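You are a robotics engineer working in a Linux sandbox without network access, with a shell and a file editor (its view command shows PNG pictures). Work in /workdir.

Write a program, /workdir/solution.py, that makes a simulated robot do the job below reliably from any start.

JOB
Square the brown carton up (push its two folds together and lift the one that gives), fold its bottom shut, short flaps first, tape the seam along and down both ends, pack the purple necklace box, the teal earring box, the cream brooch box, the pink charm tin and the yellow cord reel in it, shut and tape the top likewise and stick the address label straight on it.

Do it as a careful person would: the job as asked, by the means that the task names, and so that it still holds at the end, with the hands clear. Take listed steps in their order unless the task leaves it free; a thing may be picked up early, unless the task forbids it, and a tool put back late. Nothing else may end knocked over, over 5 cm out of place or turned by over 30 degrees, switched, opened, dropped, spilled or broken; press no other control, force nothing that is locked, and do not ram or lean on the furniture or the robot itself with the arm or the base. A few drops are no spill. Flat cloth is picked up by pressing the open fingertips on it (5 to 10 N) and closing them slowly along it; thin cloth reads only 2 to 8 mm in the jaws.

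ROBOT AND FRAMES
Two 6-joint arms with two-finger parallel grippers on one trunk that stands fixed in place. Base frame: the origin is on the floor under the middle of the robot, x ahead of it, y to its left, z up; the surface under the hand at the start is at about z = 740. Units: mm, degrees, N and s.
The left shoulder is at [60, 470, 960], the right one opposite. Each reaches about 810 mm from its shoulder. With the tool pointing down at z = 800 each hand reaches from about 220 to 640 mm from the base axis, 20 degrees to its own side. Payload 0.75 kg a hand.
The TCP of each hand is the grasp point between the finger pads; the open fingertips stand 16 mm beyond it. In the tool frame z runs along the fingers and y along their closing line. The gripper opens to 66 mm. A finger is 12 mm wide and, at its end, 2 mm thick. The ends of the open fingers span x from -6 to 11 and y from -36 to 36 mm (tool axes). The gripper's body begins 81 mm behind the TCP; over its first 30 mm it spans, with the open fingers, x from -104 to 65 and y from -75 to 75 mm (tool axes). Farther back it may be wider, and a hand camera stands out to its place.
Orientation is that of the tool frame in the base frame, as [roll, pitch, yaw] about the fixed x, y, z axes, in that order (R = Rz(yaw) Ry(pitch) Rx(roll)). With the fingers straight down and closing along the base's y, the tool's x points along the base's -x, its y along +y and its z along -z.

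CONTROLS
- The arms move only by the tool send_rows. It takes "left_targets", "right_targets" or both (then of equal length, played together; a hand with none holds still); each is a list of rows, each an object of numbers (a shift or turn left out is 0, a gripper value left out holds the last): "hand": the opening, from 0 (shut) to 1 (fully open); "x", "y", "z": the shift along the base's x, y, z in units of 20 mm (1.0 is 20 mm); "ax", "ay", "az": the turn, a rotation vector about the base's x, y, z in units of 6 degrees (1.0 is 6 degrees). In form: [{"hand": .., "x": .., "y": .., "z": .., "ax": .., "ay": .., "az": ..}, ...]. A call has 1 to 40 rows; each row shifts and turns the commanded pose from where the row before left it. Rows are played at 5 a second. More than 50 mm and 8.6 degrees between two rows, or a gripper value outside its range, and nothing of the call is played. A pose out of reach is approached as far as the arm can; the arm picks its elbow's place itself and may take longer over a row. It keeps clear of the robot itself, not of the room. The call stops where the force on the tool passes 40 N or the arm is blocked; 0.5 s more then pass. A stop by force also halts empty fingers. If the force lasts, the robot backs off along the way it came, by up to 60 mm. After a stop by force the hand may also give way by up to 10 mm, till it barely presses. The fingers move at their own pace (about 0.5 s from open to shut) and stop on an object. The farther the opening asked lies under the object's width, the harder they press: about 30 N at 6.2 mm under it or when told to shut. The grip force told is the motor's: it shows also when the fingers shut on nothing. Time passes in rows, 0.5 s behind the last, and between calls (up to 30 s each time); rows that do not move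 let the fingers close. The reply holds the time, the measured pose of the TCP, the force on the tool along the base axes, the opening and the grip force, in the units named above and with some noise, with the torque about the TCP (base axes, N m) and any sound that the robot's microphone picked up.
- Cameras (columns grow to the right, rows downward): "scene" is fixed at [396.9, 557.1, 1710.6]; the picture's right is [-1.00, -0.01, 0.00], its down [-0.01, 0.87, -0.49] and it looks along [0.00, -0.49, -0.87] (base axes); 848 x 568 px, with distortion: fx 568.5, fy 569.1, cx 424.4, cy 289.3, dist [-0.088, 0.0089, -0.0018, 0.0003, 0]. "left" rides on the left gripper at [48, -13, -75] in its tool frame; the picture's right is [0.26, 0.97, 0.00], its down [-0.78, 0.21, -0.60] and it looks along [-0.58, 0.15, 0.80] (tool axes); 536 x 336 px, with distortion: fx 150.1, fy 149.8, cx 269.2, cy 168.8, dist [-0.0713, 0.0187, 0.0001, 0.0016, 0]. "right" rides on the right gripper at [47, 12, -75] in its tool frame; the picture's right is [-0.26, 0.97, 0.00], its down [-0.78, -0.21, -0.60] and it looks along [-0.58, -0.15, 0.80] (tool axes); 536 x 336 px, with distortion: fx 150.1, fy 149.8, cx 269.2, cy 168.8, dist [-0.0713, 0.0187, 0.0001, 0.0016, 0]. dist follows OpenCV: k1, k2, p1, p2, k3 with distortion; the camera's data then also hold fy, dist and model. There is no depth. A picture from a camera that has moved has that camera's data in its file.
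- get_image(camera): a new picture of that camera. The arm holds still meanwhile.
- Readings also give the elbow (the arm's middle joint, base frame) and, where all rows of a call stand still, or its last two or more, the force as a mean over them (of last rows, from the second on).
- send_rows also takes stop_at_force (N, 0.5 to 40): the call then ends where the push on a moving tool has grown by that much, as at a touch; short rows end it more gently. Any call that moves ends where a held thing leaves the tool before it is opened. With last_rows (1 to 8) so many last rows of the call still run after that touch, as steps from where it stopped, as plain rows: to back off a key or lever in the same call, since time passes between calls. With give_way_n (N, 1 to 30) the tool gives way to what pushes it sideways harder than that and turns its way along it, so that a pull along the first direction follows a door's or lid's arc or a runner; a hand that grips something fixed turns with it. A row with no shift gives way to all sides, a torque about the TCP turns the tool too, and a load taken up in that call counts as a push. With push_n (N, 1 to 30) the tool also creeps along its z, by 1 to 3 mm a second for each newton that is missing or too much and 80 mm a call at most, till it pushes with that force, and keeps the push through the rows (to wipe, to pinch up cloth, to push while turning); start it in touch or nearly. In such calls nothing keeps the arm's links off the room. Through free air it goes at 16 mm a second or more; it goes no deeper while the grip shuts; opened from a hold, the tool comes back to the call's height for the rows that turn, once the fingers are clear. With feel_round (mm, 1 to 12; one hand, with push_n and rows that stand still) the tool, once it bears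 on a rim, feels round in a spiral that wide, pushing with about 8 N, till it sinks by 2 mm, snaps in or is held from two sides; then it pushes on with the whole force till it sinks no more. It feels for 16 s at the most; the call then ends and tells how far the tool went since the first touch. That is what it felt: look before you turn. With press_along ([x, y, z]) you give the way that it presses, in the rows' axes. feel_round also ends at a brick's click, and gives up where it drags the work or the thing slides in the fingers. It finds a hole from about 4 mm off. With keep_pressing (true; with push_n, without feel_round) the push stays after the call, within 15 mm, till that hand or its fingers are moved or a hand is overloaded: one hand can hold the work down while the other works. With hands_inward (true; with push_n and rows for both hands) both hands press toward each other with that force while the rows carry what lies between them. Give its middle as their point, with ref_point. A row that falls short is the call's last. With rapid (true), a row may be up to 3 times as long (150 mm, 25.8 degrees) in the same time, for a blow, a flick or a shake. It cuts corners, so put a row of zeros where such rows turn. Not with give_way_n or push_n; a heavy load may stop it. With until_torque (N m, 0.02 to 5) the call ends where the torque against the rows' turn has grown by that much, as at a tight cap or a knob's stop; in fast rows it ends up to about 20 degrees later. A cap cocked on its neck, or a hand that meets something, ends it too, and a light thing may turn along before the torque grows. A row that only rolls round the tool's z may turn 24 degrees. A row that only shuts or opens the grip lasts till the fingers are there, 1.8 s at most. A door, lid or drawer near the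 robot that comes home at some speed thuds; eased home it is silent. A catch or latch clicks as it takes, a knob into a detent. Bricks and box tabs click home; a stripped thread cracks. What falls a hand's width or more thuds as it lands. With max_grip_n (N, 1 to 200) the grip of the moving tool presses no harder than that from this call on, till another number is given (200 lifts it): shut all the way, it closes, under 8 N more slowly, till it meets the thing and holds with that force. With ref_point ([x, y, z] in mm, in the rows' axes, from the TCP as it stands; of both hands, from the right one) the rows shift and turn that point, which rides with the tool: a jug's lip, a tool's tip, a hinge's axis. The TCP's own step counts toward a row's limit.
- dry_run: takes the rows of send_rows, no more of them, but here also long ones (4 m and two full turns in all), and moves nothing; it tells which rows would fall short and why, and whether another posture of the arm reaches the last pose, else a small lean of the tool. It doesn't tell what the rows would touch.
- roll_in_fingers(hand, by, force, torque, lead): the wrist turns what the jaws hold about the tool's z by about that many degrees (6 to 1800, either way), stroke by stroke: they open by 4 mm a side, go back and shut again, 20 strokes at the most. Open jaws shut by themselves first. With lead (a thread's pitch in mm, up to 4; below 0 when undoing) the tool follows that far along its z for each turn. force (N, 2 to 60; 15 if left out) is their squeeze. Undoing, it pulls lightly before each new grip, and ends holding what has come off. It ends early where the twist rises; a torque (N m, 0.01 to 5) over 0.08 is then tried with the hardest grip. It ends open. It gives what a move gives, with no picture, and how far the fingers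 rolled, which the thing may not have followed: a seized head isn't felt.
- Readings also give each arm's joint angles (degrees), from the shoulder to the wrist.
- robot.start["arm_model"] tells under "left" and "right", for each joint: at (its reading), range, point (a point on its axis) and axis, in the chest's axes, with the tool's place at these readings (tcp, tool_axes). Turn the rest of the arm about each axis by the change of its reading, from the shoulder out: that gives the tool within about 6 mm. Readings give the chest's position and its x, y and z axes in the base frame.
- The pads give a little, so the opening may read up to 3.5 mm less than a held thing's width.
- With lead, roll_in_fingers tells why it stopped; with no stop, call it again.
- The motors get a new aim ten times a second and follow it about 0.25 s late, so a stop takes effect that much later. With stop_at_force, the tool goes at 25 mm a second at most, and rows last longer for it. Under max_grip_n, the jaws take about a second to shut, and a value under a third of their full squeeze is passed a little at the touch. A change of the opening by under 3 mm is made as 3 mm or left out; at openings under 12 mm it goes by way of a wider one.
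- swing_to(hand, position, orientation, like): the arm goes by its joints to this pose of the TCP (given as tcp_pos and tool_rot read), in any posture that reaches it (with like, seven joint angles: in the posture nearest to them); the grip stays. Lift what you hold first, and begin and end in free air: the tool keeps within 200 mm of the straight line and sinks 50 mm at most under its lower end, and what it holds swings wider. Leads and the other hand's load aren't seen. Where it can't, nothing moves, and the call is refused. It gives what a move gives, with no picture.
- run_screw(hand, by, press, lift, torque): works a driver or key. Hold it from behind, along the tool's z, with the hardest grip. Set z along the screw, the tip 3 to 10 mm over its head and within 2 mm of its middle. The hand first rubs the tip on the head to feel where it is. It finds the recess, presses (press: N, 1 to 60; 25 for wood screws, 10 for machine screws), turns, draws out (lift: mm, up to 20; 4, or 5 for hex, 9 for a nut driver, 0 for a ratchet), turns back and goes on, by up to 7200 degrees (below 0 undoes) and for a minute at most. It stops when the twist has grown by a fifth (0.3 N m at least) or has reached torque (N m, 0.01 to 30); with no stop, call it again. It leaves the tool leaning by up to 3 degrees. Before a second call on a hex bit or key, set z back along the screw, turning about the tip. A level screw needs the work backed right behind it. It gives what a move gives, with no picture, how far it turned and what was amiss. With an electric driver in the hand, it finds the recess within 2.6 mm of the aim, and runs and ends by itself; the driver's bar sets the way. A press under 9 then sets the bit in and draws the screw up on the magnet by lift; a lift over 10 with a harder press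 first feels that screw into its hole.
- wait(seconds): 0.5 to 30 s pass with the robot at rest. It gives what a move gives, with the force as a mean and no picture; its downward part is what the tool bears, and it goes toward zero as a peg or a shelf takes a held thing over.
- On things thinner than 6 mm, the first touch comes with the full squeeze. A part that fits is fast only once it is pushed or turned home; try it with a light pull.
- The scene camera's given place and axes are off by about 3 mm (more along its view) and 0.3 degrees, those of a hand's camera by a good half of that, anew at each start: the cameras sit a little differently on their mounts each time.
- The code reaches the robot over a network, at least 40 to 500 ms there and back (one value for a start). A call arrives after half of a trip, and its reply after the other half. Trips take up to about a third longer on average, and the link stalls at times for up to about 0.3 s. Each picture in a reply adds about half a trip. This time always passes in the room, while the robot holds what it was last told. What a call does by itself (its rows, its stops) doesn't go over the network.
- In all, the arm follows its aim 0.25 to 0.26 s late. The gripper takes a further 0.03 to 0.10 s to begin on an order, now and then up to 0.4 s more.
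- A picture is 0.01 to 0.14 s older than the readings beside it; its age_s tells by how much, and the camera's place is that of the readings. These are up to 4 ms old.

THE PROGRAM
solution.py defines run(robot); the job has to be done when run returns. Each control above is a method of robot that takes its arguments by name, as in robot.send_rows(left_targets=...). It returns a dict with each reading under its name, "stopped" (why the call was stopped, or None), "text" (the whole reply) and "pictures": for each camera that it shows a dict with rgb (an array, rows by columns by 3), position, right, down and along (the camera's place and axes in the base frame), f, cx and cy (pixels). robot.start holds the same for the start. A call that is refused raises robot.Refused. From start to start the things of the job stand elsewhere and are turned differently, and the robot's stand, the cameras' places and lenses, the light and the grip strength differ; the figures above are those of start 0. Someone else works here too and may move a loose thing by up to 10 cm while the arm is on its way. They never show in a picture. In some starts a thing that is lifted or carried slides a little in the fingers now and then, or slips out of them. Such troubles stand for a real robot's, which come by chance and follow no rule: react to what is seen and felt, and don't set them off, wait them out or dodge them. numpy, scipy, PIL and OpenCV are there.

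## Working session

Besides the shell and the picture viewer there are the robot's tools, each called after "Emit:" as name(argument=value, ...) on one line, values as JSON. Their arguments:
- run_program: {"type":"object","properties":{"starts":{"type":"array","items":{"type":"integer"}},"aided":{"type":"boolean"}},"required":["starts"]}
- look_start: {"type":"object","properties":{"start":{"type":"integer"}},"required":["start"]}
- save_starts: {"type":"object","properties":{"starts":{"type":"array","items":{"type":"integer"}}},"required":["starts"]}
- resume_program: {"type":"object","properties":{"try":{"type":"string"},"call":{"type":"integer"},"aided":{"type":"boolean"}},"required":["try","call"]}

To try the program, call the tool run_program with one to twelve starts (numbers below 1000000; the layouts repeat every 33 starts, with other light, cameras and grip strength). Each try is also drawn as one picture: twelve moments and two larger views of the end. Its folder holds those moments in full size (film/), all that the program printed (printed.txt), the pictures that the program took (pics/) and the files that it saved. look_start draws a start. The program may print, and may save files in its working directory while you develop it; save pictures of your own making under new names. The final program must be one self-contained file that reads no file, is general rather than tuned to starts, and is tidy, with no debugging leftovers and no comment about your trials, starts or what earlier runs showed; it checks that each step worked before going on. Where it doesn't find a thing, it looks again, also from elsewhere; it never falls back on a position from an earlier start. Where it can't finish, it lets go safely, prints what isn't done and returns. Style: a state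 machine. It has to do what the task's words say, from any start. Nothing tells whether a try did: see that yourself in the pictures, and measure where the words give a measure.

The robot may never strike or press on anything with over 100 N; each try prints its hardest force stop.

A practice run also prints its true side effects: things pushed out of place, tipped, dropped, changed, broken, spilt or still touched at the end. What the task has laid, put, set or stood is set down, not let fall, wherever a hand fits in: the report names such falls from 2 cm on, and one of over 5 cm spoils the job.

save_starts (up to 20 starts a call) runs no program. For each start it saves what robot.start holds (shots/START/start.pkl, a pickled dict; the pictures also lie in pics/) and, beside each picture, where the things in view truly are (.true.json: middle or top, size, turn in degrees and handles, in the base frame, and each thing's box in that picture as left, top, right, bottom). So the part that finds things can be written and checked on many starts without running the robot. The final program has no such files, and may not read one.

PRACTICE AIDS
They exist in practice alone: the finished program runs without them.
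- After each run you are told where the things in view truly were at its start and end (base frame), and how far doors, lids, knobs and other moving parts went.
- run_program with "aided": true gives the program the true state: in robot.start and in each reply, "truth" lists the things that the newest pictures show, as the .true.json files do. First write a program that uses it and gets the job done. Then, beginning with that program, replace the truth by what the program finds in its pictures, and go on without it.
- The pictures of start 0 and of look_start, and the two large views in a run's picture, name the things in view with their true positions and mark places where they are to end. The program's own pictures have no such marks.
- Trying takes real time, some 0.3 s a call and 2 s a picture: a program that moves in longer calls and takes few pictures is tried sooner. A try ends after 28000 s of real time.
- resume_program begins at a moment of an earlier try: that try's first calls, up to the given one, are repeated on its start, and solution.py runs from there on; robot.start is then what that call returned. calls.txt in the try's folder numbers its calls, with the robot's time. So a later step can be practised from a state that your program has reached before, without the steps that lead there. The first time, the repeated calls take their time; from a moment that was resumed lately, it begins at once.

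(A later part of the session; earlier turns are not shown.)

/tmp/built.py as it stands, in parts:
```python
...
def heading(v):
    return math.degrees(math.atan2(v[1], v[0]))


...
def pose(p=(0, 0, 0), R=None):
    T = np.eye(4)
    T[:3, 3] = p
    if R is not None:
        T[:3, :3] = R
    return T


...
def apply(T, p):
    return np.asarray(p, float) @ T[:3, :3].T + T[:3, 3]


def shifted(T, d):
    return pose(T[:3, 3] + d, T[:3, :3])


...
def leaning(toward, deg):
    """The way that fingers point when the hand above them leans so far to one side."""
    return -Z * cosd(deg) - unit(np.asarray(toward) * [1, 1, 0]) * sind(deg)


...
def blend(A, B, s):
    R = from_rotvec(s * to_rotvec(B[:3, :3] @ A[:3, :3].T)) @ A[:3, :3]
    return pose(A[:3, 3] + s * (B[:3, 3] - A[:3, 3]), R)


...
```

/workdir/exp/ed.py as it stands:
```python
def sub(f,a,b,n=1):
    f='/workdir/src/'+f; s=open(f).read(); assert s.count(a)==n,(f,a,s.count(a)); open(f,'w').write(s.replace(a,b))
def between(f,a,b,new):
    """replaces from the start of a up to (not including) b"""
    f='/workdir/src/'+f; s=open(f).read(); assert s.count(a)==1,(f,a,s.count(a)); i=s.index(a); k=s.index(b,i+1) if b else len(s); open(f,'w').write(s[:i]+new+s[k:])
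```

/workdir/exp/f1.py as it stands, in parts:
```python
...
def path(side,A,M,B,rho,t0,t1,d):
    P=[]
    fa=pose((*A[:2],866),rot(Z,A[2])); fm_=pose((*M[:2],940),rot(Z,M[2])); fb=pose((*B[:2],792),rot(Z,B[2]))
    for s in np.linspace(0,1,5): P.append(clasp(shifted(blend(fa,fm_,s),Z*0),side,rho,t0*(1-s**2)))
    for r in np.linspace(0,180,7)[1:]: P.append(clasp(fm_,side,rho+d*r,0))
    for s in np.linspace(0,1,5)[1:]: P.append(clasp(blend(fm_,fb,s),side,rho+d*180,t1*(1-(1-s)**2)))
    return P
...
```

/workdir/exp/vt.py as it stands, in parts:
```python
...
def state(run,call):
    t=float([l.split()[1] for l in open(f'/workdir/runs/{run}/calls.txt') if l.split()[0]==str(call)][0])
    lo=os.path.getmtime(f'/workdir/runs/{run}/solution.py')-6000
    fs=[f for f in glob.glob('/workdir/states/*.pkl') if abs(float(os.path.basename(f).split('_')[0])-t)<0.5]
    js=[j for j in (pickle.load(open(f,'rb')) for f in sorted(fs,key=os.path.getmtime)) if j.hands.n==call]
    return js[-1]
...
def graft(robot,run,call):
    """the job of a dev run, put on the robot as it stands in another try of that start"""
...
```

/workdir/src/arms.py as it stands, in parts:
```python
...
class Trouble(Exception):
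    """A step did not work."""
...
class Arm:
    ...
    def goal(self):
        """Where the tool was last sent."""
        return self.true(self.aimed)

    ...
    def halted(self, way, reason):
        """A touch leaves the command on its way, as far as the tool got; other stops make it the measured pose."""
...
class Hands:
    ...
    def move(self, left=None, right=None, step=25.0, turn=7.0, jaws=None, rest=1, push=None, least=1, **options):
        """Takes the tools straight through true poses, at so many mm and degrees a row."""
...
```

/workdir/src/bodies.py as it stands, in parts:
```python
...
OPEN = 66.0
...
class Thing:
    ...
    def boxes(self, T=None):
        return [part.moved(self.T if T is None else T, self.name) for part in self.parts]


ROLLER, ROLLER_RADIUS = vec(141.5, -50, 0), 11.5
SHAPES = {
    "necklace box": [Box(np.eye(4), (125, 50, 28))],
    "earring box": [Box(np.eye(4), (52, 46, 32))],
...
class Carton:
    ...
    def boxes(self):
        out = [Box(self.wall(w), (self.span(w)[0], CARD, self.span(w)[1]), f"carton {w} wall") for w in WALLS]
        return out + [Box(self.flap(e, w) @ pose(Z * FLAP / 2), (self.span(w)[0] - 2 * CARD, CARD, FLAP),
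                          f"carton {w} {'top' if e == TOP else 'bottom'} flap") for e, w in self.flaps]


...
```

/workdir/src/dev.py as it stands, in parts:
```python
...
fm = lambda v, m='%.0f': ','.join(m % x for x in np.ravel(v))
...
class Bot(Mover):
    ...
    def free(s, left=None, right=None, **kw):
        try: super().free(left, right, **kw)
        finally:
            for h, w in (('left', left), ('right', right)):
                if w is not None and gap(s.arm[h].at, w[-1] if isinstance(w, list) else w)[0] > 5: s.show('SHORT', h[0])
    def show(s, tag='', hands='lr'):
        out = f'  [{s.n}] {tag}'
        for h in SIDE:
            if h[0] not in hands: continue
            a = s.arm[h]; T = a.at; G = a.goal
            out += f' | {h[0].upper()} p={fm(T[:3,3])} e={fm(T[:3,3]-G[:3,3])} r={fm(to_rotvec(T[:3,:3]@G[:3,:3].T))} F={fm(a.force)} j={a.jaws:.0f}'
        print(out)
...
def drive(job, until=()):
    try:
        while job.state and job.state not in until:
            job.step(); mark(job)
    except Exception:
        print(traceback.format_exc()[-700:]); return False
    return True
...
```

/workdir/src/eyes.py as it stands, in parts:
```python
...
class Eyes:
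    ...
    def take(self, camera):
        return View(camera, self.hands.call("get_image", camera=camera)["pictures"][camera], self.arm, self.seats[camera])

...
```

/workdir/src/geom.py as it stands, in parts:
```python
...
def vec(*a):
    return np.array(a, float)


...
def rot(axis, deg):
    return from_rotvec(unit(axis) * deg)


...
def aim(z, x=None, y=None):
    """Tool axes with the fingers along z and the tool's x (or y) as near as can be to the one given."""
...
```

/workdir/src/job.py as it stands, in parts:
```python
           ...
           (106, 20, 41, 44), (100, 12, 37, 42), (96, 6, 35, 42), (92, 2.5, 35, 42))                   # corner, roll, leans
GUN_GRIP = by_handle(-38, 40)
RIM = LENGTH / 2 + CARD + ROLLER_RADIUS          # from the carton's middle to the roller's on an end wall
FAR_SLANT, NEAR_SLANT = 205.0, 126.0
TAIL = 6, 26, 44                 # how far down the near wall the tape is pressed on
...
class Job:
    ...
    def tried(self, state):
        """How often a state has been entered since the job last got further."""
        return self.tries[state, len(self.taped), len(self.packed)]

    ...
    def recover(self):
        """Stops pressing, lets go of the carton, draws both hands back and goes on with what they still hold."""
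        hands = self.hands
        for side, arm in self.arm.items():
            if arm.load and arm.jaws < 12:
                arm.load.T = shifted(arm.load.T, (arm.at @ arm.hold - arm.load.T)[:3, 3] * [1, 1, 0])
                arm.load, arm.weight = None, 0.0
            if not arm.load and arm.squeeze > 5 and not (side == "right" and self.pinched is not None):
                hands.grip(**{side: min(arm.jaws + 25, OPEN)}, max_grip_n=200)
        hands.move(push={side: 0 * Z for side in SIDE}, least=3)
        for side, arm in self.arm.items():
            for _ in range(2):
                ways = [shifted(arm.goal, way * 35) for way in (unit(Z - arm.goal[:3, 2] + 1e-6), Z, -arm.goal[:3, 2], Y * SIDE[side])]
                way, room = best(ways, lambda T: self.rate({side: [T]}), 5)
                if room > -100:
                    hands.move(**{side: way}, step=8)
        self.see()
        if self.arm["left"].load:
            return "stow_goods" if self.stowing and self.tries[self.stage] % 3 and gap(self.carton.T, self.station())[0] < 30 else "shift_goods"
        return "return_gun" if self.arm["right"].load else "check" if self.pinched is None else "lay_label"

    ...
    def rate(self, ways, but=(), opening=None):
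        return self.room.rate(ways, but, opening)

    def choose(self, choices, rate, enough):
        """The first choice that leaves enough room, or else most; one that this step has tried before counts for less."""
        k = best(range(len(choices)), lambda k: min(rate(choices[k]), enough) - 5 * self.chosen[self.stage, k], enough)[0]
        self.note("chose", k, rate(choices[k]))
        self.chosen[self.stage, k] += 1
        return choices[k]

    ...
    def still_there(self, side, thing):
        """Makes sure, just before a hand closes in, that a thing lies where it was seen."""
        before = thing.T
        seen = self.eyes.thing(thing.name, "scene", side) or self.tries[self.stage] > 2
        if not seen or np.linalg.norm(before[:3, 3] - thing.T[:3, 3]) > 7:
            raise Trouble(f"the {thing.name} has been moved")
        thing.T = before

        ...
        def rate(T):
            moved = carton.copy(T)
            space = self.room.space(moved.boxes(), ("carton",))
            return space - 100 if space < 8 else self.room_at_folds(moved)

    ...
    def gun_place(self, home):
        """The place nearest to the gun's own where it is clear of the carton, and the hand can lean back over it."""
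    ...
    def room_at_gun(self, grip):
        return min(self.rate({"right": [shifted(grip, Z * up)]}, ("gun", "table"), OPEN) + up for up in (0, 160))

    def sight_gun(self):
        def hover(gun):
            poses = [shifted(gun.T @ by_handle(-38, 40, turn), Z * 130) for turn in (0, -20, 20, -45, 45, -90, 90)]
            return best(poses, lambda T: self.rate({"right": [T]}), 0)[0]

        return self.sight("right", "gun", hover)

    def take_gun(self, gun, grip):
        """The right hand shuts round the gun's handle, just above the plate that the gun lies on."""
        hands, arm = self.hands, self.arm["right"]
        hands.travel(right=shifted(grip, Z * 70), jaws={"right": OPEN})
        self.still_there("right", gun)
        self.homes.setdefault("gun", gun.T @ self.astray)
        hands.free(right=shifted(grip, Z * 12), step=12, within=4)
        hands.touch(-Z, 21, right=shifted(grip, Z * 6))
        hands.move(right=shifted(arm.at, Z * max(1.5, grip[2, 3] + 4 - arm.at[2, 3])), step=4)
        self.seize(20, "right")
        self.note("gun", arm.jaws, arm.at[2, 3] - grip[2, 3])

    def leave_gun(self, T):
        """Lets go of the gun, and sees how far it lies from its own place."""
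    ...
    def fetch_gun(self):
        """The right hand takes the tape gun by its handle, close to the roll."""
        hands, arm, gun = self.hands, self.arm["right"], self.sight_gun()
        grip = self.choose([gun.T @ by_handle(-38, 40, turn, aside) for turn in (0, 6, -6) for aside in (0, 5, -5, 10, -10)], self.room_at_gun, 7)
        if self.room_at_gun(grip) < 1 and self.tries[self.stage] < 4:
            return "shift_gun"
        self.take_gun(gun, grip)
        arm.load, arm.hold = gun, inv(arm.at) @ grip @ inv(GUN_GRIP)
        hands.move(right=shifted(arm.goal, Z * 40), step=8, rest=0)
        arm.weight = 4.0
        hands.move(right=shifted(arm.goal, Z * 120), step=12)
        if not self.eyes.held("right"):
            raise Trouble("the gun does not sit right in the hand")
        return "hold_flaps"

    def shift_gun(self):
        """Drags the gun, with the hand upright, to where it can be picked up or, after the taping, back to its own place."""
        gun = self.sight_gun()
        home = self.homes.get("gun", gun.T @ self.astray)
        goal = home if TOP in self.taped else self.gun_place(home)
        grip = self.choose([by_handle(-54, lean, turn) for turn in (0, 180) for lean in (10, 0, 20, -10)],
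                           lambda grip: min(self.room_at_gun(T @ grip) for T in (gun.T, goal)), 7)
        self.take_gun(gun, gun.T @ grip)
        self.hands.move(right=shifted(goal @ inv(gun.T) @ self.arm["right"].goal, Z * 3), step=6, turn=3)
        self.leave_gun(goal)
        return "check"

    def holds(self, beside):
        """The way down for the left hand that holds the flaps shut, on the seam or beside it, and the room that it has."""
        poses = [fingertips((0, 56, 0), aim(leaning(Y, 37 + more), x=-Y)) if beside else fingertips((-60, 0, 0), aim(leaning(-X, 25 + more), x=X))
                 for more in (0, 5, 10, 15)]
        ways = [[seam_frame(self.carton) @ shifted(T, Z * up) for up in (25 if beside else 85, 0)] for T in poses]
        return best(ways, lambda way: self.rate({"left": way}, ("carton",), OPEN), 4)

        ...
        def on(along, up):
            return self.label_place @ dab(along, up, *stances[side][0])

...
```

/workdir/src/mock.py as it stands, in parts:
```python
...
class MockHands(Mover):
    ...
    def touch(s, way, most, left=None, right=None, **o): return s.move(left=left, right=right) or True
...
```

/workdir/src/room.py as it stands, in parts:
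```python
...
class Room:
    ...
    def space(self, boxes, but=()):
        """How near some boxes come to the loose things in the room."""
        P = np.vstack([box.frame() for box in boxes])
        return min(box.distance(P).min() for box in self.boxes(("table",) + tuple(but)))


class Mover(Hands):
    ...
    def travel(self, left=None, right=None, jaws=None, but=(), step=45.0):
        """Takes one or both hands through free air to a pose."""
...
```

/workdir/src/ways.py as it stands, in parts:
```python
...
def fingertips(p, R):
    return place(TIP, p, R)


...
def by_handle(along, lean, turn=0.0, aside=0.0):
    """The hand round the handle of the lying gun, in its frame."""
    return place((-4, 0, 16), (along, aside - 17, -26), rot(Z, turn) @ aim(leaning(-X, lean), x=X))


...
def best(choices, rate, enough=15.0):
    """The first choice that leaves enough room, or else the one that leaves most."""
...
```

```bash
cd /workdir; cat > exp/gn.py <<'E'
from vt import *
def truegun(j,tag=''):
    e=j.eyes; e.truth={}; e.take('right')
    if 'red tape gun' not in e.truth: e.take('scene')
    t=e.truth.get('red tape gun'); print(tag,'gun',t and (fm(apply(e.G,t['centre'])),t['yaw'],t['tilt'])); j.hands.show('', 'r')
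def start155(robot):
    j=graft(robot,'156_start155',214); j.homes['gun']=j.things['gun'].T; j.stage=('shift_gun',0,0); return j
E
cat > solution.py <<'E'
import sys; sys.path[:0]=['/workdir/src','/workdir/exp']
from gn import *
def run(robot):
    j=start155(robot); hands=j.hands; arm=j.arm['right']
    gun=j.sight_gun(); truegun(j,'start'); home=j.homes['gun']; goal=j.gun_place(home)
    for T in (gun.T,home,goal): print(fm(T[:3,3]),'%.0f'%heading(T[:3,0]))
    print('handle',[round(j.room_at_gun(gun.T@by_handle(-54,l,t))) for t in (0,180) for l in (10,0,20,-10)])
    presses=[fingertips((36.5,9,24.6), rot(Z,turn)@aim(leaning(-X,lean),x=X)) for lean in (0,15,-15) for turn in (180,90,-90,0)]
    r=[min(j.room_at_gun(T@p) for T in (gun.T,goal)) for p in presses]; print(np.round(r)); p=presses[int(np.argmax(np.minimum(r,15)))]
    hands.travel(right=shifted(gun.T@p,Z*50),jaws={'right':OPEN})
    hands.touch(-Z,20,right=shifted(gun.T@p,Z*8)); truegun(j,'touch')
    hands.move(right=gun.T@p,push={'right':-Z*14},least=3); truegun(j,'pressed')
    hands.move(right=goal@p,step=6,turn=3); truegun(j,'slid')
    hands.move(right=shifted(goal@p,Z*12),push={'right':0*Z},step=4,rest=0)
    hands.move(right=shifted(goal@p,Z*80)); truegun(j,'end')
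E
```

```text
(no output)
```

Emit:
resume_program(try="155_start155", call=223, aided=true)

```text
start 155: the program ran to its end; ended at 596 s after 26 calls; force stops 0; side effects: none; picture: runs/157_start155/film.png
truly, at the start (base frame, mm): brown carton middle [430.0, 40.0, 742.0], turned -90.0 degrees; purple necklace box middle [641.0, 285.0, 765.0], turned -105.0 degrees; brown carton inside top [385.0, 40.0, 818.0], turned -90.0 degrees; teal earring box middle [553.0, 352.0, 767.0], turned -105.0 degrees; cream brooch box middle [534.0, 260.0, 766.0], turned -104.0 degrees; pink charm tin middle [455.0, 372.0, 768.0], turned -102.0 degrees; yellow cord reel middle [436.0, 280.0, 769.0], turned -102.0 degrees; address label middle [354.0, -460.0, 815.0], turned -90.0 degrees; brown carton back bottom flap middle [341.0, -110.0, 751.0], turned to 0.0 degrees (shut 90.0, open 0.0); grey project board middle [538.0, 306.0, 745.0], turned -102.0 degrees; brown carton front bottom flap middle [341.0, 40.0, 742.0], turned to 0.0 degrees (shut 90.0, open 0.0); brown carton left bottom flap middle [345.0, 75.0, 748.0], turned to 0.0 degrees (shut 90.0, open 0.0); brown carton back wall middle [430.0, -110.0, 751.0], turned to 178.0 degrees (shut 90.0, open 0.0); brown carton left wall middle [430.0, 75.0, 748.0], turned to 2.0 degrees (shut 90.0, open 0.0); brown carton back top flap middle [519.0, -110.0, 751.0], turned to 0.0 degrees (shut 90.0, open 0.0); brown carton front top flap middle [519.0, 40.0, 742.0], turned to 0.0 degrees (shut 90.0, open 0.0)
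truly, at the end (base frame, mm): brown carton middle [313.0, -126.0, 866.0], turned -34.0 degrees; purple necklace box middle [641.0, 285.0, 765.0], turned -105.0 degrees; teal earring box middle [553.0, 352.0, 767.0], turned -105.0 degrees; cream brooch box middle [534.0, 260.0, 766.0], turned -104.0 degrees; pink charm tin middle [455.0, 372.0, 768.0], turned -102.0 degrees; yellow cord reel middle [436.0, 280.0, 769.0], turned -102.0 degrees; address label middle [354.0, -460.0, 815.0], turned -90.0 degrees; red tape gun middle [451.0, -317.0, 769.0], turned 21.0 degrees; brown carton right wall middle [451.0, -126.0, 866.0], turned to 87.4 degrees (shut 90.0, open 0.0); brown carton right top flap middle [451.0, -126.0, 782.0], turned to 0.1 degrees (shut 90.0, open 0.0); brown carton right bottom flap middle [421.0, -103.0, 909.0], turned to 96.1 degrees (shut 90.0, open 0.0); label feeder middle [380.0, -460.0, 777.0], turned -90.0 degrees; brown carton front bottom flap middle [329.0, -101.0, 941.0], turned to 50.8 degrees (shut 90.0, open 0.0); brown carton front top flap middle [314.0, -125.0, 778.0], turned to 2.1 degrees (shut 90.0, open 0.0); brown carton back bottom flap middle [387.0, -26.0, 941.0], turned to 50.7 degrees (shut 90.0, open 0.0); brown carton left bottom flap middle [296.0, -24.0, 909.0], turned to 96.0 degrees (shut 90.0, open 0.0)
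truly, parts that move: brown carton back bottom flap turns from 90 (shut) to 0 (open) degrees: 0 at the start, -1.5 to 90.5 on the way, 50.7 at the end; brown carton front bottom flap turns from 90 (shut) to 0 (open) degrees: 0 at the start, -0.5 to 90.5 on the way, 50.8 at the end; brown carton left bottom flap turns from 90 (shut) to 0 (open) degrees: 0 at the start, 0 to 160.3 on the way, 96 at the end; brown carton back wall turns from 90 (shut) to 0 (open) degrees: 178 at the start, 45 to 178 on the way, 92.6 at the end; brown carton left wall turns from 90 (shut) to 0 (open) degrees: 2 at the start, 2 to 135 on the way, 87.4 at the end; brown carton back top flap turns from 90 (shut) to 0 (open) degrees: 0 at the start, -0.4 to 4.1 on the way, 0.9 at the end; brown carton front top flap turns from 90 (shut) to 0 (open) degrees: 0 at the start, 0 to 2.8 on the way, 2.1 at the end; brown carton left top flap turns from 90 (shut) to 0 (open) degrees: 0 at the start, 0 to 0 on the way, -0 at the end
    [222] gun ERR 0,-0,0 moved 48 0.179
start gun ('419,-331,769', 23.0, 0)
  [227]  | R p=380,-360,888 e=-4,2,-0 r=-0,-0,-0 F=11,8,-3 j=66
420,-331,769 23
463,-311,769 1
463,-301,769 1
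handle [-840, -1000, -30, -1000, -19, -22, -16, -24]
[   32.    32.    20. -1000.    22.    34.    -1. -1000.    20.    27.    34. -1000.]
touch gun ('420,-331,769', 23.0, 0)
  [233]  | R p=447,-308,812 e=-4,0,3 r=0,0,-1 F=-0,0,15 j=66
pressed gun ('420,-331,769', 23.0, 0)
  [235]  | R p=447,-308,812 e=-3,0,2 r=0,0,-1 F=8,4,18 j=66
slid gun ('453,-317,769', 21.0, 0)
  [237]  | R p=493,-294,811 e=-7,-3,2 r=0,0,-0 F=-19,-8,18 j=66
end gun ('453,-317,769', 21.0, 0)
  [240]  | R p=497,-292,887 e=-3,-0,-2 r=0,0,-0 F=-2,-1,-10 j=66
```

```bash
cd /workdir; grep -h "shift_gun$" -A3 runs/1[0-4]*/log.txt | grep chose | tr '\n' ';'; cd exp; python3 - <<'E'
from ed import *
sub('bodies.py','''ROLLER, ROLLER_RADIUS = vec(141.5, -50, 0), 11.5
''','''ROLLER, ROLLER_RADIUS = vec(141.5, -50, 0), 11.5
HUB = vec(36.5, 9, 24.6)
''')
sub('job.py','''GUN_GRIP = by_handle(-38, 40)
''','''GUN_GRIP = by_handle(-38, 40)
DRAGGING = [by_handle(-54, lean, turn) for turn in (0, 180) for lean in (10, 0, 20, -10)]
''')
sub('job.py','''        if self.room_at_gun(grip) < 1 and self.tries[self.stage] < 4:
''','''        if self.room_at_gun(grip) < (1 if self.tries[self.stage] < 4 else -6):
''')
between('job.py','''        grip = self.choose([by_handle(-54, lean, turn)''','''        self.take_gun(gun, gun.T @ grip)''','''        if self.room_at_handle(gun.T) < 0:
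            if self.tried("free_gun") > 2:
                raise Trouble("the fingers do not fit round the gun's handle")
            return "free_gun"
        grip = self.choose(DRAGGING, lambda grip: min(self.room_at_gun(T @ grip) for T in (gun.T, goal)), 7)
''')
sub('job.py','''    def sight_gun(self):''','''    def room_at_handle(self, T):
        return max(self.room_at_gun(T @ grip) for grip in DRAGGING)

    def sight_gun(self):''')
between('job.py','''    def take_gun(self, gun, grip):''','''        hands.free(right=shifted(grip, Z * 12), step=12, within=4)''','''    def over_gun(self, gun, grip):
        self.hands.travel(right=shifted(grip, Z * 70), jaws={"right": OPEN})
        self.still_there("right", gun)
        self.homes.setdefault("gun", gun.T @ self.astray)

    def take_gun(self, gun, grip):
        """The right hand shuts round the gun's handle, just above the plate that the gun lies on."""
        hands, arm = self.hands, self.arm["right"]
        self.over_gun(gun, grip)
''')
sub('job.py','''    def holds(self, beside):''','''    def free_gun(self):
        """Presses on the gun's roll, and slides it to the nearest place where the fingers fit round its handle."""
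        hands, gun = self.hands, self.things["gun"]
        shifts = sorted(itertools.product(range(-90, 91, 15), repeat=2), key=np.linalg.norm)
        goal = best([shifted(gun.T, (*shift, 0)) for shift in shifts],
                    lambda T: min(self.room.space(gun.boxes(T), ("gun",)), self.room_at_handle(T)), 15)[0]
        press = self.choose([fingertips(HUB, rot(Z, turn) @ aim(leaning(-X, lean), x=X)) for lean in (0, 15, -15) for turn in range(0, 360, 90)],
                            lambda press: min(self.room_at_gun(T @ press) for T in (gun.T, goal)), 15)
        self.over_gun(gun, gun.T @ press)
        hands.touch(-Z, 20, right=shifted(gun.T @ press, Z * 8))
        hands.move(right=gun.T @ press, push={"right": -Z * 14}, least=3)
        hands.move(right=goal @ press, step=6)
        hands.move(right=shifted(goal @ press, Z * 12), push={"right": 0 * Z}, step=4, rest=0)
        self.leave_gun(goal)
        return "shift_gun"

    def holds(self, beside):''')
sub('job.py','''                way, room = best(ways, lambda T: self.rate({side: [T]}), 5)
                if room > -100:
                    hands.move(**{side: way}, step=8)
''','''                ways = [T for T in ways if self.rate({side: [blend(arm.goal, T, s) for s in np.linspace(0.2, 1, 5)]}) > -100]
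                if ways:
                    hands.move(**{side: best(ways, lambda T: self.rate({side: [T]}), 5)[0]}, step=8)
''')
E
cd ..; cat > solution.py <<'E'
import sys; sys.path[:0]=['/workdir/src','/workdir/exp']
from gn import *
def run(robot):
    j=start155(robot); j.state='fetch_gun'
    drive(j,('hold_flaps','give_up'))
E
```

```text
    [207] chose 0 10.3;    [202] chose 2 0.9;    [243] chose 4 -1.2;    [281] chose 2 0.2;    [207] chose 3 7.8;    [205] chose 6 3.3;    [205] chose 4 7.8;
```

Emit:
resume_program(try="155_start155", call=223, aided=true)

```text
start 155: the program ran to its end; ended at 719 s after 88 calls; force stops 0; side effects: order gun is still touched; picture: runs/158_start155/film.png
truly, at the start (base frame, mm): brown carton middle [430.0, 40.0, 742.0], turned -90.0 degrees; purple necklace box middle [641.0, 285.0, 765.0], turned -105.0 degrees; brown carton inside top [385.0, 40.0, 818.0], turned -90.0 degrees; teal earring box middle [553.0, 352.0, 767.0], turned -105.0 degrees; cream brooch box middle [534.0, 260.0, 766.0], turned -104.0 degrees; pink charm tin middle [455.0, 372.0, 768.0], turned -102.0 degrees; yellow cord reel middle [436.0, 280.0, 769.0], turned -102.0 degrees; address label middle [354.0, -460.0, 815.0], turned -90.0 degrees; brown carton back bottom flap middle [341.0, -110.0, 751.0], turned to 0.0 degrees (shut 90.0, open 0.0); grey project board middle [538.0, 306.0, 745.0], turned -102.0 degrees; brown carton front bottom flap middle [341.0, 40.0, 742.0], turned to 0.0 degrees (shut 90.0, open 0.0); brown carton left bottom flap middle [345.0, 75.0, 748.0], turned to 0.0 degrees (shut 90.0, open 0.0); brown carton back wall middle [430.0, -110.0, 751.0], turned to 178.0 degrees (shut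 90.0, open 0.0); brown carton left wall middle [430.0, 75.0, 748.0], turned to 2.0 degrees (shut 90.0, open 0.0); brown carton back top flap middle [519.0, -110.0, 751.0], turned to 0.0 degrees (shut 90.0, open 0.0); brown carton front top flap middle [519.0, 40.0, 742.0], turned to 0.0 degrees (shut 90.0, open 0.0)
truly, at the end (base frame, mm): brown carton middle [313.0, -126.0, 866.0], turned -34.0 degrees; purple necklace box middle [641.0, 285.0, 765.0], turned -105.0 degrees; brown carton inside top [356.0, -62.0, 911.0], turned -34.0 degrees; teal earring box middle [553.0, 352.0, 767.0], turned -105.0 degrees; cream brooch box middle [534.0, 260.0, 766.0], turned -104.0 degrees; pink charm tin middle [455.0, 372.0, 768.0], turned -102.0 degrees; yellow cord reel middle [436.0, 280.0, 769.0], turned -102.0 degrees; address label middle [354.0, -460.0, 815.0], turned -90.0 degrees; red tape gun middle [462.0, -302.0, 919.0], turned -1.0 degrees; label feeder middle [380.0, -460.0, 777.0], turned -90.0 degrees; brown carton right wall middle [451.0, -126.0, 866.0], turned to 87.4 degrees (shut 90.0, open 0.0); brown carton right bottom flap middle [421.0, -103.0, 909.0], turned to 96.1 degrees (shut 90.0, open 0.0); brown carton front bottom flap middle [329.0, -101.0, 941.0], turned to 50.8 degrees (shut 90.0, open 0.0); brown carton right top flap middle [451.0, -126.0, 782.0], turned to 0.1 degrees (shut 90.0, open 0.0); brown carton front top flap middle [314.0, -125.0, 778.0], turned to 2.1 degrees (shut 90.0, open 0.0); brown carton back bottom flap middle [387.0, -26.0, 941.0], turned to 50.7 degrees (shut 90.0, open 0.0)
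truly, parts that move: brown carton back bottom flap turns from 90 (shut) to 0 (open) degrees: 0 at the start, 0 to 50.7 on the way, 50.7 at the end; brown carton front bottom flap turns from 90 (shut) to 0 (open) degrees: 0 at the start, 0 to 50.8 on the way, 50.8 at the end; brown carton left bottom flap turns from 90 (shut) to 0 (open) degrees: 0 at the start, 0 to 96 on the way, 96 at the end; brown carton back wall turns from 90 (shut) to 0 (open) degrees: 178 at the start, 92.6 to 178 on the way, 92.6 at the end; brown carton left wall turns from 90 (shut) to 0 (open) degrees: 2 at the start, 2 to 87.4 on the way, 87.4 at the end; brown carton back top flap turns from 90 (shut) to 0 (open) degrees: 0 at the start, 0 to 0.9 on the way, 0.9 at the end; brown carton front top flap turns from 90 (shut) to 0 (open) degrees: 0 at the start, 0 to 2.1 on the way, 2.1 at the end; brown carton right bottom flap turns from 90 (shut) to 0 (open) degrees: 96.1 at the start, 96.1 to 96.1 on the way, 96.1 at the end
    [222] gun ERR 0,-1,0 moved 48 0.179
    [226] chose 13 -22.6
[227] t=572 shift_gun
[232] t=578 free_gun
    [232] chose 1 24.6
    [249] gun ERR -1,-0,0 moved 5 0.292
    [249] astray 46.1 23.0
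[250] t=616 shift_gun
    [255] chose 4 15.4
    [267] gun 21.7 4.0
    [273] astray 10.1 0.0
    [278] c=361,-65,867 yaw=147 th=87 fl=50,96,50,94 off=1/0 0.32 
[279] t=675 fetch_gun
    [284] chose 0 8.3
    [296] gun 22.0 5.0
[302] t=719 hold_flaps
```

```bash
cd /workdir; grep "shift_gun$" -A3 runs/1[0-4]*/log.txt | grep chose | cut -c1-70; cd exp; cat > x2.py <<'E'
from vt import *
from multiprocessing import Pool
def one(run):
    rng=np.random.default_rng(len(run)+int(run[-3:])); out=collections.Counter(); bad=[]
    for call in [int(l.split(']')[0][1:]) for l in open(f'/workdir/runs/{run}/log.txt') if l.strip().endswith('fetch_gun')][:2]:
        j=state(run,call); g=j.things['gun']; home=g.T; n=0
        goal=j.gun_place(home)
        while n<12:
            T=shifted(home,(*rng.uniform(-70,70,2),0))@pose(R=rot(Z,rng.uniform(-45,45)))
            if j.room.space(g.boxes(T),('gun',))<0: continue
            n+=1; g.T=T
            f=max(j.room_at_gun(T@by_handle(-38,40,t,a)) for t in (0,6,-6) for a in (0,5,-5,10,-10))
            if f>=1: out['fetch']+=1; continue
            k='shift'
            if j.room_at_handle(T)<-3:
                shifts=sorted(itertools.product(range(-90,91,15),repeat=2),key=np.linalg.norm)
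                G,r=best([shifted(T,(*s,0)) for s in shifts],lambda T:min(j.room.space(g.boxes(T),('gun',)),j.room_at_handle(T)),15)
                p=max(min(j.room_at_gun(M@fingertips(HUB,rot(Z,t)@aim(leaning(-X,l),x=X))) for M in (T,G)) for l in (0,15,-15) for t in range(0,360,90))
                k='free' if min(r,p)>0 else 'FREE BAD'
                if min(r,p)<=0: bad.append((k,fm(T[:2,3]),round(heading(T[:3,0])),round(r),round(p)))
                T=G
            s=max(min(j.room_at_gun(blend(T,goal,u)@d) for u in (0,.5,1)) for d in DRAGGING)
            if s<-3: k+=' DRAG BAD'; bad.append((k,fm(T[:2,3]),round(heading(T[:3,0])),round(s)))
            out[k]+=1
        g.T=home
    return run,dict(out),bad
for r in Pool(6).map(one,[os.path.basename(d) for d in sorted(glob.glob('/workdir/runs/143_*'))]): print(*r)
E
timeout 550 python3 x2.py
```

```text
runs/107_start25/log.txt-    [207] chose 0 10.3
runs/107_start27/log.txt-    [202] chose 2 0.9
runs/107_start27/log.txt-    [243] chose 4 -1.2
runs/107_start27/log.txt-    [281] chose 2 0.2
runs/107_start30/log.txt-    [207] chose 3 7.8
runs/108_start36/log.txt-    [205] chose 6 3.3
runs/118_start69/log.txt-    [205] chose 4 7.8
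143_start112 {'fetch': 16, 'shift': 7, 'free': 1} []
143_start113 {'shift': 10, 'free': 3, 'fetch': 11} []
143_start114 {'shift': 12, 'fetch': 11, 'free': 1} []
143_start115 {'fetch': 16, 'shift': 7, 'free': 1} []
143_start116 {'fetch': 14, 'shift': 10} []
143_start118 {'shift': 10, 'fetch': 14} []
143_start119 {'fetch': 17, 'free': 2, 'shift': 5} []
143_start120 {'fetch': 18, 'shift': 4, 'free': 2} []
143_start121 {'fetch': 22, 'shift': 2} []
143_start122 {'fetch': 19, 'free': 3, 'shift': 2} []
143_start123 {'fetch': 20, 'free': 2, 'shift': 2} []
143_start124 {'fetch': 19, 'shift': 4, 'free': 1} []
```

```bash
cd /workdir/exp; python3 - <<'E'
from ed import *
sub('job.py','''if self.room_at_handle(gun.T) < 0:''','''if self.room_at_handle(gun.T) < -3:''')
E
cd ..; cat > solution.py <<'E'
import sys; sys.path[:0]=['/workdir/src','/workdir/exp']
from gn import *
def run(robot):
    j=start155(robot); j.state='recover'; a=j.arm['right']; a.halted(None,'measured one'); print(fm(a.q))
    drive(j,('fetch_gun','give_up'))
E
sed -n 305,316p runs/155_start155/calls.txt | cut -c1-200
```

```text
305 708.7 s send_rows
306 710.9 s send_rows
307 713.1 s send_rows
308 714.9 s send_rows
309 717.2 s send_rows
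310 719.4 s send_rows
311 721.2 s send_rows
312 723.5 s send_rows
313 725.7 s send_rows
314 727.6 s send_rows
315 729.8 s send_rows
316 732.0 s send_rows
```

Emit:
resume_program(try="155_start155", call=320, aided=true)

```text
start 155: the program ran to its end; ended at 778 s after 19 calls; force stops 3, the hardest at 55 N; side effects: none; picture: runs/159_start155/film.png
truly, at the start (base frame, mm): brown carton middle [430.0, 40.0, 742.0], turned -90.0 degrees; purple necklace box middle [641.0, 285.0, 765.0], turned -105.0 degrees; brown carton inside top [385.0, 40.0, 818.0], turned -90.0 degrees; teal earring box middle [553.0, 352.0, 767.0], turned -105.0 degrees; cream brooch box middle [534.0, 260.0, 766.0], turned -104.0 degrees; pink charm tin middle [455.0, 372.0, 768.0], turned -102.0 degrees; yellow cord reel middle [436.0, 280.0, 769.0], turned -102.0 degrees; address label middle [354.0, -460.0, 815.0], turned -90.0 degrees; brown carton back bottom flap middle [341.0, -110.0, 751.0], turned to 0.0 degrees (shut 90.0, open 0.0); grey project board middle [538.0, 306.0, 745.0], turned -102.0 degrees; brown carton front bottom flap middle [341.0, 40.0, 742.0], turned to 0.0 degrees (shut 90.0, open 0.0); brown carton left bottom flap middle [345.0, 75.0, 748.0], turned to 0.0 degrees (shut 90.0, open 0.0); brown carton back wall middle [430.0, -110.0, 751.0], turned to 178.0 degrees (shut 90.0, open 0.0); brown carton left wall middle [430.0, 75.0, 748.0], turned to 2.0 degrees (shut 90.0, open 0.0); brown carton back top flap middle [519.0, -110.0, 751.0], turned to 0.0 degrees (shut 90.0, open 0.0); brown carton front top flap middle [519.0, 40.0, 742.0], turned to 0.0 degrees (shut 90.0, open 0.0)
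truly, at the end (base frame, mm): brown carton middle [313.0, -126.0, 866.0], turned -34.0 degrees; purple necklace box middle [641.0, 285.0, 765.0], turned -105.0 degrees; brown carton inside top [356.0, -62.0, 911.0], turned -34.0 degrees; teal earring box middle [553.0, 352.0, 767.0], turned -105.0 degrees; cream brooch box middle [534.0, 260.0, 766.0], turned -104.0 degrees; pink charm tin middle [455.0, 372.0, 768.0], turned -102.0 degrees; yellow cord reel middle [436.0, 280.0, 769.0], turned -102.0 degrees; address label middle [354.0, -460.0, 815.0], turned -90.0 degrees; brown carton front bottom flap middle [329.0, -101.0, 941.0], turned to 50.8 degrees (shut 90.0, open 0.0); brown carton back bottom flap middle [387.0, -26.0, 941.0], turned to 50.7 degrees (shut 90.0, open 0.0); brown carton left bottom flap middle [296.0, -24.0, 909.0], turned to 96.0 degrees (shut 90.0, open 0.0); brown carton right bottom flap middle [421.0, -103.0, 909.0], turned to 96.1 degrees (shut 90.0, open 0.0); brown carton left wall middle [265.0, -2.0, 866.0], turned to 87.4 degrees (shut 90.0, open 0.0); brown carton back wall middle [404.0, -2.0, 866.0], turned to 92.6 degrees (shut 90.0, open 0.0); brown carton right wall middle [451.0, -126.0, 866.0], turned to 87.4 degrees (shut 90.0, open 0.0); red tape gun middle [417.0, -330.0, 769.0], turned 23.0 degrees
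truly, parts that move: brown carton back bottom flap turns from 90 (shut) to 0 (open) degrees: 0 at the start, 0 to 50.7 on the way, 50.7 at the end; brown carton front bottom flap turns from 90 (shut) to 0 (open) degrees: 0 at the start, 0 to 50.8 on the way, 50.8 at the end; brown carton left bottom flap turns from 90 (shut) to 0 (open) degrees: 0 at the start, 0 to 96 on the way, 96 at the end; brown carton back wall turns from 90 (shut) to 0 (open) degrees: 178 at the start, 92.6 to 178 on the way, 92.6 at the end; brown carton left wall turns from 90 (shut) to 0 (open) degrees: 2 at the start, 2 to 87.4 on the way, 87.4 at the end; brown carton back top flap turns from 90 (shut) to 0 (open) degrees: 0 at the start, 0 to 0 on the way, 0 at the end; brown carton front top flap turns from 90 (shut) to 0 (open) degrees: 0 at the start, 0 to 2.1 on the way, 2.1 at the end; brown carton right bottom flap turns from 90 (shut) to 0 (open) degrees: 96.1 at the start, 96.1 to 96.1 on the way, 96.1 at the end
21,-1,154,-164,14,-9
    [224] c=361,-66,867 yaw=147 th=88 fl=50,96,48,95 off=2/0 0.28 
    [232] c=361,-65,867 yaw=147 th=88 fl=50,96,50,94 off=1/0 0.31 
[233] t=778 fetch_gun
```

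```bash
cd /workdir; python3 build.py; grep -n "note(\|open(\|truth\|traceback" solution.py; cp solution.py old/solution_160.py; rm -rf old/src_160; cp -r src old/src_160; cd src; timeout 500 python3 mock.py "[25]" finish 2>&1 | tail -5 | cut -c1-200
```

```text
unused [] twice set() 2662 lines, longest 161
25 fetch_gun {'feeder r': 7} 
25 return_gun {'feeder r': 6} 
25 shift_goods {'board l': 1} 
25 return_gun {'feeder r': 6} 
```

Emit:
run_program(starts=[161,162,163,164,165,166,167,168,169,170,171,172])

```text
start 161: the program ran to its end; ended at 1619 s after 801 calls; force stops 0; side effects: none; picture: runs/160_start161/film.png
truly, at the start (base frame, mm): brown carton middle [430.0, 40.0, 742.0], turned -90.0 degrees; purple necklace box middle [437.0, 268.0, 765.0], turned 133.0 degrees; brown carton inside top [385.0, 40.0, 818.0], turned -90.0 degrees; teal earring box middle [541.0, 307.0, 767.0], turned 133.0 degrees; cream brooch box middle [473.0, 372.0, 766.0], turned 133.0 degrees; pink charm tin middle [611.0, 378.0, 768.0], turned 136.0 degrees; yellow cord reel middle [543.0, 444.0, 769.0], turned 136.0 degrees; address label middle [414.0, -463.0, 815.0], turned -105.0 degrees; brown carton back bottom flap middle [341.0, -110.0, 751.0], turned to 0.0 degrees (shut 90.0, open 0.0); brown carton back wall middle [430.0, -110.0, 751.0], turned to 178.0 degrees (shut 90.0, open 0.0); brown carton front bottom flap middle [341.0, 40.0, 742.0], turned to 0.0 degrees (shut 90.0, open 0.0); brown carton left bottom flap middle [345.0, 75.0, 748.0], turned to 0.0 degrees (shut 90.0, open 0.0); brown carton left wall middle [430.0, 75.0, 748.0], turned to 2.0 degrees (shut 90.0, open 0.0); brown carton back top flap middle [519.0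, -110.0, 751.0], turned to 0.0 degrees (shut 90.0, open 0.0); brown carton front top flap middle [519.0, 40.0, 742.0], turned to 0.0 degrees (shut 90.0, open 0.0); brown carton left top flap middle [515.0, 75.0, 748.0], turned to 0.0 degrees (shut 90.0, open 0.0)
truly, at the end (base frame, mm): brown carton middle [327.0, -120.0, 792.0], turned 145.0 degrees; address label middle [391.0, -35.0, 845.0], turned 56.0 degrees; brown carton front top flap middle [349.0, -89.0, 843.0], turned to 90.2 degrees (shut 90.0, open 0.0); brown carton left top flap middle [428.0, -99.0, 836.0], turned to 94.6 degrees (shut 90.0, open 0.0); brown carton back top flap middle [389.0, -22.0, 843.0], turned to 90.4 degrees (shut 90.0, open 0.0); brown carton right top flap middle [310.0, -11.0, 836.0], turned to 95.2 degrees (shut 90.0, open 0.0); red tape gun middle [459.0, -299.0, 769.0], turned 2.0 degrees; brown carton right wall middle [278.0, 10.0, 792.0], turned to 87.5 degrees (shut 90.0, open 0.0); brown carton back wall middle [411.0, 9.0, 792.0], turned to 92.5 degrees (shut 90.0, open 0.0); label feeder middle [439.0, -469.0, 777.0], turned -105.0 degrees; grey project board middle [508.0, 345.0, 745.0], turned 135.0 degrees
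truly, parts that move: brown carton back bottom flap turns from 90 (shut) to 0 (open) degrees: 0 at the start, -1.5 to 90.6 on the way, 90 at the end; brown carton back wall turns from 90 (shut) to 0 (open) degrees: 178 at the start, 45 to 178 on the way, 92.5 at the end; brown carton front bottom flap turns from 90 (shut) to 0 (open) degrees: 0 at the start, -0.8 to 90.5 on the way, 90 at the end; brown carton left bottom flap turns from 90 (shut) to 0 (open) degrees: 0 at the start, -0.5 to 161.1 on the way, 89.7 at the end; brown carton left wall turns from 90 (shut) to 0 (open) degrees: 2 at the start, 2 to 135 on the way, 87.5 at the end; brown carton back top flap turns from 90 (shut) to 0 (open) degrees: 0 at the start, -115.6 to 90.5 on the way, 90.4 at the end; brown carton front top flap turns from 90 (shut) to 0 (open) degrees: 0 at the start, -116 to 90.4 on the way, 90.2 at the end; brown carton left top flap turns from 90 (shut) to 0 (open) degrees: 0 at the start, 0 to 158.4 on the way, 94.6 at the end
The carton is packed, taped and labelled.

start 162: the program ran to its end; ended at 1720 s after 829 calls; force stops 0; side effects: none; picture: runs/160_start162/film.png
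truly, at the start (base frame, mm): brown carton middle [440.0, 64.0, 742.0], turned -113.0 degrees; purple necklace box middle [477.0, 332.0, 765.0], turned 113.0 degrees; brown carton inside top [399.0, 81.0, 818.0], turned -113.0 degrees; teal earring box middle [588.0, 332.0, 767.0], turned 113.0 degrees; cream brooch box middle [546.0, 417.0, 766.0], turned 113.0 degrees; pink charm tin middle [678.0, 376.0, 768.0], turned 116.0 degrees; yellow cord reel middle [636.0, 460.0, 769.0], turned 116.0 degrees; address label middle [356.0, -416.0, 815.0], turned -117.0 degrees; brown carton back bottom flap middle [299.0, -39.0, 751.0], turned to 0.0 degrees (shut 90.0, open 0.0); brown carton back wall middle [380.0, -74.0, 751.0], turned to 178.0 degrees (shut 90.0, open 0.0); brown carton front bottom flap middle [358.0, 99.0, 742.0], turned to 0.0 degrees (shut 90.0, open 0.0); brown carton left bottom flap middle [376.0, 130.0, 748.0], turned to 0.0 degrees (shut 90.0, open 0.0); brown carton back top flap middle [462.0, -109.0, 751.0], turned to 0.0 degrees (shut 90.0, open 0.0); brown carton left wall middle [454.0, 96.0, 748.0], turned to 2.0 degrees (shut 90.0, open 0.0); brown carton front top flap middle [521.0, 29.0, 742.0], turned to 0.0 degrees (shut 90.0, open 0.0); brown carton left top flap middle [532.0, 62.0, 748.0], turned to 0.0 degrees (shut 90.0, open 0.0)
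truly, at the end (base frame, mm): brown carton middle [317.0, -121.0, 792.0], turned 147.0 degrees; address label middle [378.0, -31.0, 845.0], turned 56.0 degrees; brown carton front top flap middle [338.0, -89.0, 843.0], turned to 90.2 degrees (shut 90.0, open 0.0); brown carton left top flap middle [418.0, -97.0, 836.0], turned to 94.5 degrees (shut 90.0, open 0.0); brown carton back top flap middle [376.0, -21.0, 843.0], turned to 90.4 degrees (shut 90.0, open 0.0); brown carton right top flap middle [296.0, -13.0, 836.0], turned to 95.3 degrees (shut 90.0, open 0.0); label feeder middle [379.0, -427.0, 777.0], turned -117.0 degrees; brown carton right wall middle [264.0, 7.0, 792.0], turned to 87.5 degrees (shut 90.0, open 0.0); red tape gun middle [501.0, -258.0, 769.0], turned -5.0 degrees; brown carton back wall middle [397.0, 11.0, 792.0], turned to 92.5 degrees (shut 90.0, open 0.0)
truly, parts that move: brown carton back bottom flap turns from 90 (shut) to 0 (open) degrees: 0 at the start, -1.4 to 90.6 on the way, 90.3 at the end; brown carton back wall turns from 90 (shut) to 0 (open) degrees: 178 at the start, 45 to 178 on the way, 92.5 at the end; brown carton front bottom flap turns from 90 (shut) to 0 (open) degrees: 0 at the start, -1.2 to 90.4 on the way, 90 at the end; brown carton left bottom flap turns from 90 (shut) to 0 (open) degrees: 0 at the start, -0.2 to 159.9 on the way, 89.7 at the end; brown carton back top flap turns from 90 (shut) to 0 (open) degrees: 0 at the start, -113.7 to 90.5 on the way, 90.4 at the end; brown carton left wall turns from 90 (shut) to 0 (open) degrees: 2 at the start, 2 to 135 on the way, 87.5 at the end; brown carton front top flap turns from 90 (shut) to 0 (open) degrees: 0 at the start, -116 to 90.4 on the way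, 90.2 at the end; brown carton left top flap turns from 90 (shut) to 0 (open) degrees: 0 at the start, -0.3 to 158.3 on the way, 94.5 at the end
The carton is packed, taped and labelled.

start 163: the program ran to its end; ended at 1662 s after 812 calls; force stops 0; side effects: none; picture: runs/160_start163/film.png
truly, at the start (base frame, mm): brown carton middle [420.0, 101.0, 742.0], turned -107.0 degrees; purple necklace box middle [527.0, 505.0, 765.0], turned 1.0 degrees; brown carton inside top [377.0, 114.0, 818.0], turned -107.0 degrees; teal earring box middle [486.0, 402.0, 767.0], turned 1.0 degrees; cream brooch box middle [580.0, 408.0, 766.0], turned 1.0 degrees; pink charm tin middle [493.0, 302.0, 768.0], turned 4.0 degrees; yellow cord reel middle [586.0, 309.0, 769.0], turned 4.0 degrees; address label middle [333.0, -454.0, 815.0], turned -79.0 degrees; brown carton back wall middle [377.0, -42.0, 751.0], turned to 178.0 degrees (shut 90.0, open 0.0); brown carton back bottom flap middle [292.0, -17.0, 751.0], turned to 0.0 degrees (shut 90.0, open 0.0); brown carton back top flap middle [462.0, -68.0, 751.0], turned to 0.0 degrees (shut 90.0, open 0.0); brown carton front bottom flap middle [335.0, 127.0, 742.0], turned to 0.0 degrees (shut 90.0, open 0.0); grey project board middle [534.0, 400.0, 745.0], turned 4.0 degrees; brown carton left wall middle [430.0, 135.0, 748.0], turned to 2.0 degrees (shut 90.0, open 0.0); brown carton left bottom flap middle [349.0, 159.0, 748.0], turned to 0.0 degrees (shut 90.0, open 0.0); brown carton front top flap middle [505.0, 76.0, 742.0], turned to 0.0 degrees (shut 90.0, open 0.0)
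truly, at the end (base frame, mm): brown carton middle [325.0, -118.0, 792.0], turned 146.0 degrees; address label middle [387.0, -33.0, 845.0], turned 56.0 degrees; brown carton front top flap middle [346.0, -86.0, 843.0], turned to 90.2 degrees (shut 90.0, open 0.0); brown carton left top flap middle [426.0, -95.0, 837.0], turned to 93.9 degrees (shut 90.0, open 0.0); brown carton back top flap middle [384.0, -18.0, 843.0], turned to 90.4 degrees (shut 90.0, open 0.0); brown carton right top flap middle [305.0, -9.0, 835.0], turned to 95.7 degrees (shut 90.0, open 0.0); red tape gun middle [453.0, -264.0, 769.0], turned 5.0 degrees; label feeder middle [359.0, -449.0, 777.0], turned -79.0 degrees; brown carton right wall middle [273.0, 11.0, 792.0], turned to 87.4 degrees (shut 90.0, open 0.0); brown carton back wall middle [406.0, 13.0, 792.0], turned to 92.6 degrees (shut 90.0, open 0.0)
truly, parts that move: brown carton back wall turns from 90 (shut) to 0 (open) degrees: 178 at the start, 45 to 178 on the way, 92.6 at the end; brown carton back bottom flap turns from 90 (shut) to 0 (open) degrees: 0 at the start, -1.5 to 90.5 on the way, 90.3 at the end; brown carton back top flap turns from 90 (shut) to 0 (open) degrees: 0 at the start, -118.1 to 90.5 on the way, 90.4 at the end; brown carton front bottom flap turns from 90 (shut) to 0 (open) degrees: 0 at the start, -1.4 to 90.5 on the way, 90 at the end; brown carton left wall turns from 90 (shut) to 0 (open) degrees: 2 at the start, 2 to 135 on the way, 87.4 at the end; brown carton left bottom flap turns from 90 (shut) to 0 (open) degrees: 0 at the start, 0 to 160.7 on the way, 89.7 at the end; brown carton front top flap turns from 90 (shut) to 0 (open) degrees: 0 at the start, -116.4 to 90.4 on the way, 90.2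 at the end; brown carton left top flap turns from 90 (shut) to 0 (open) degrees: 0 at the start, 0 to 157.4 on the way, 93.9 at the end
fetch_gun: stopped in row 5 (right hand): the held thing left the tool; the commanded pose is now the measured one
The carton is packed, taped and labelled.

start 164: the program ran to its end; ended at 1930 s after 845 calls; force stops 0; side effects: none; picture: runs/160_start164/film.png
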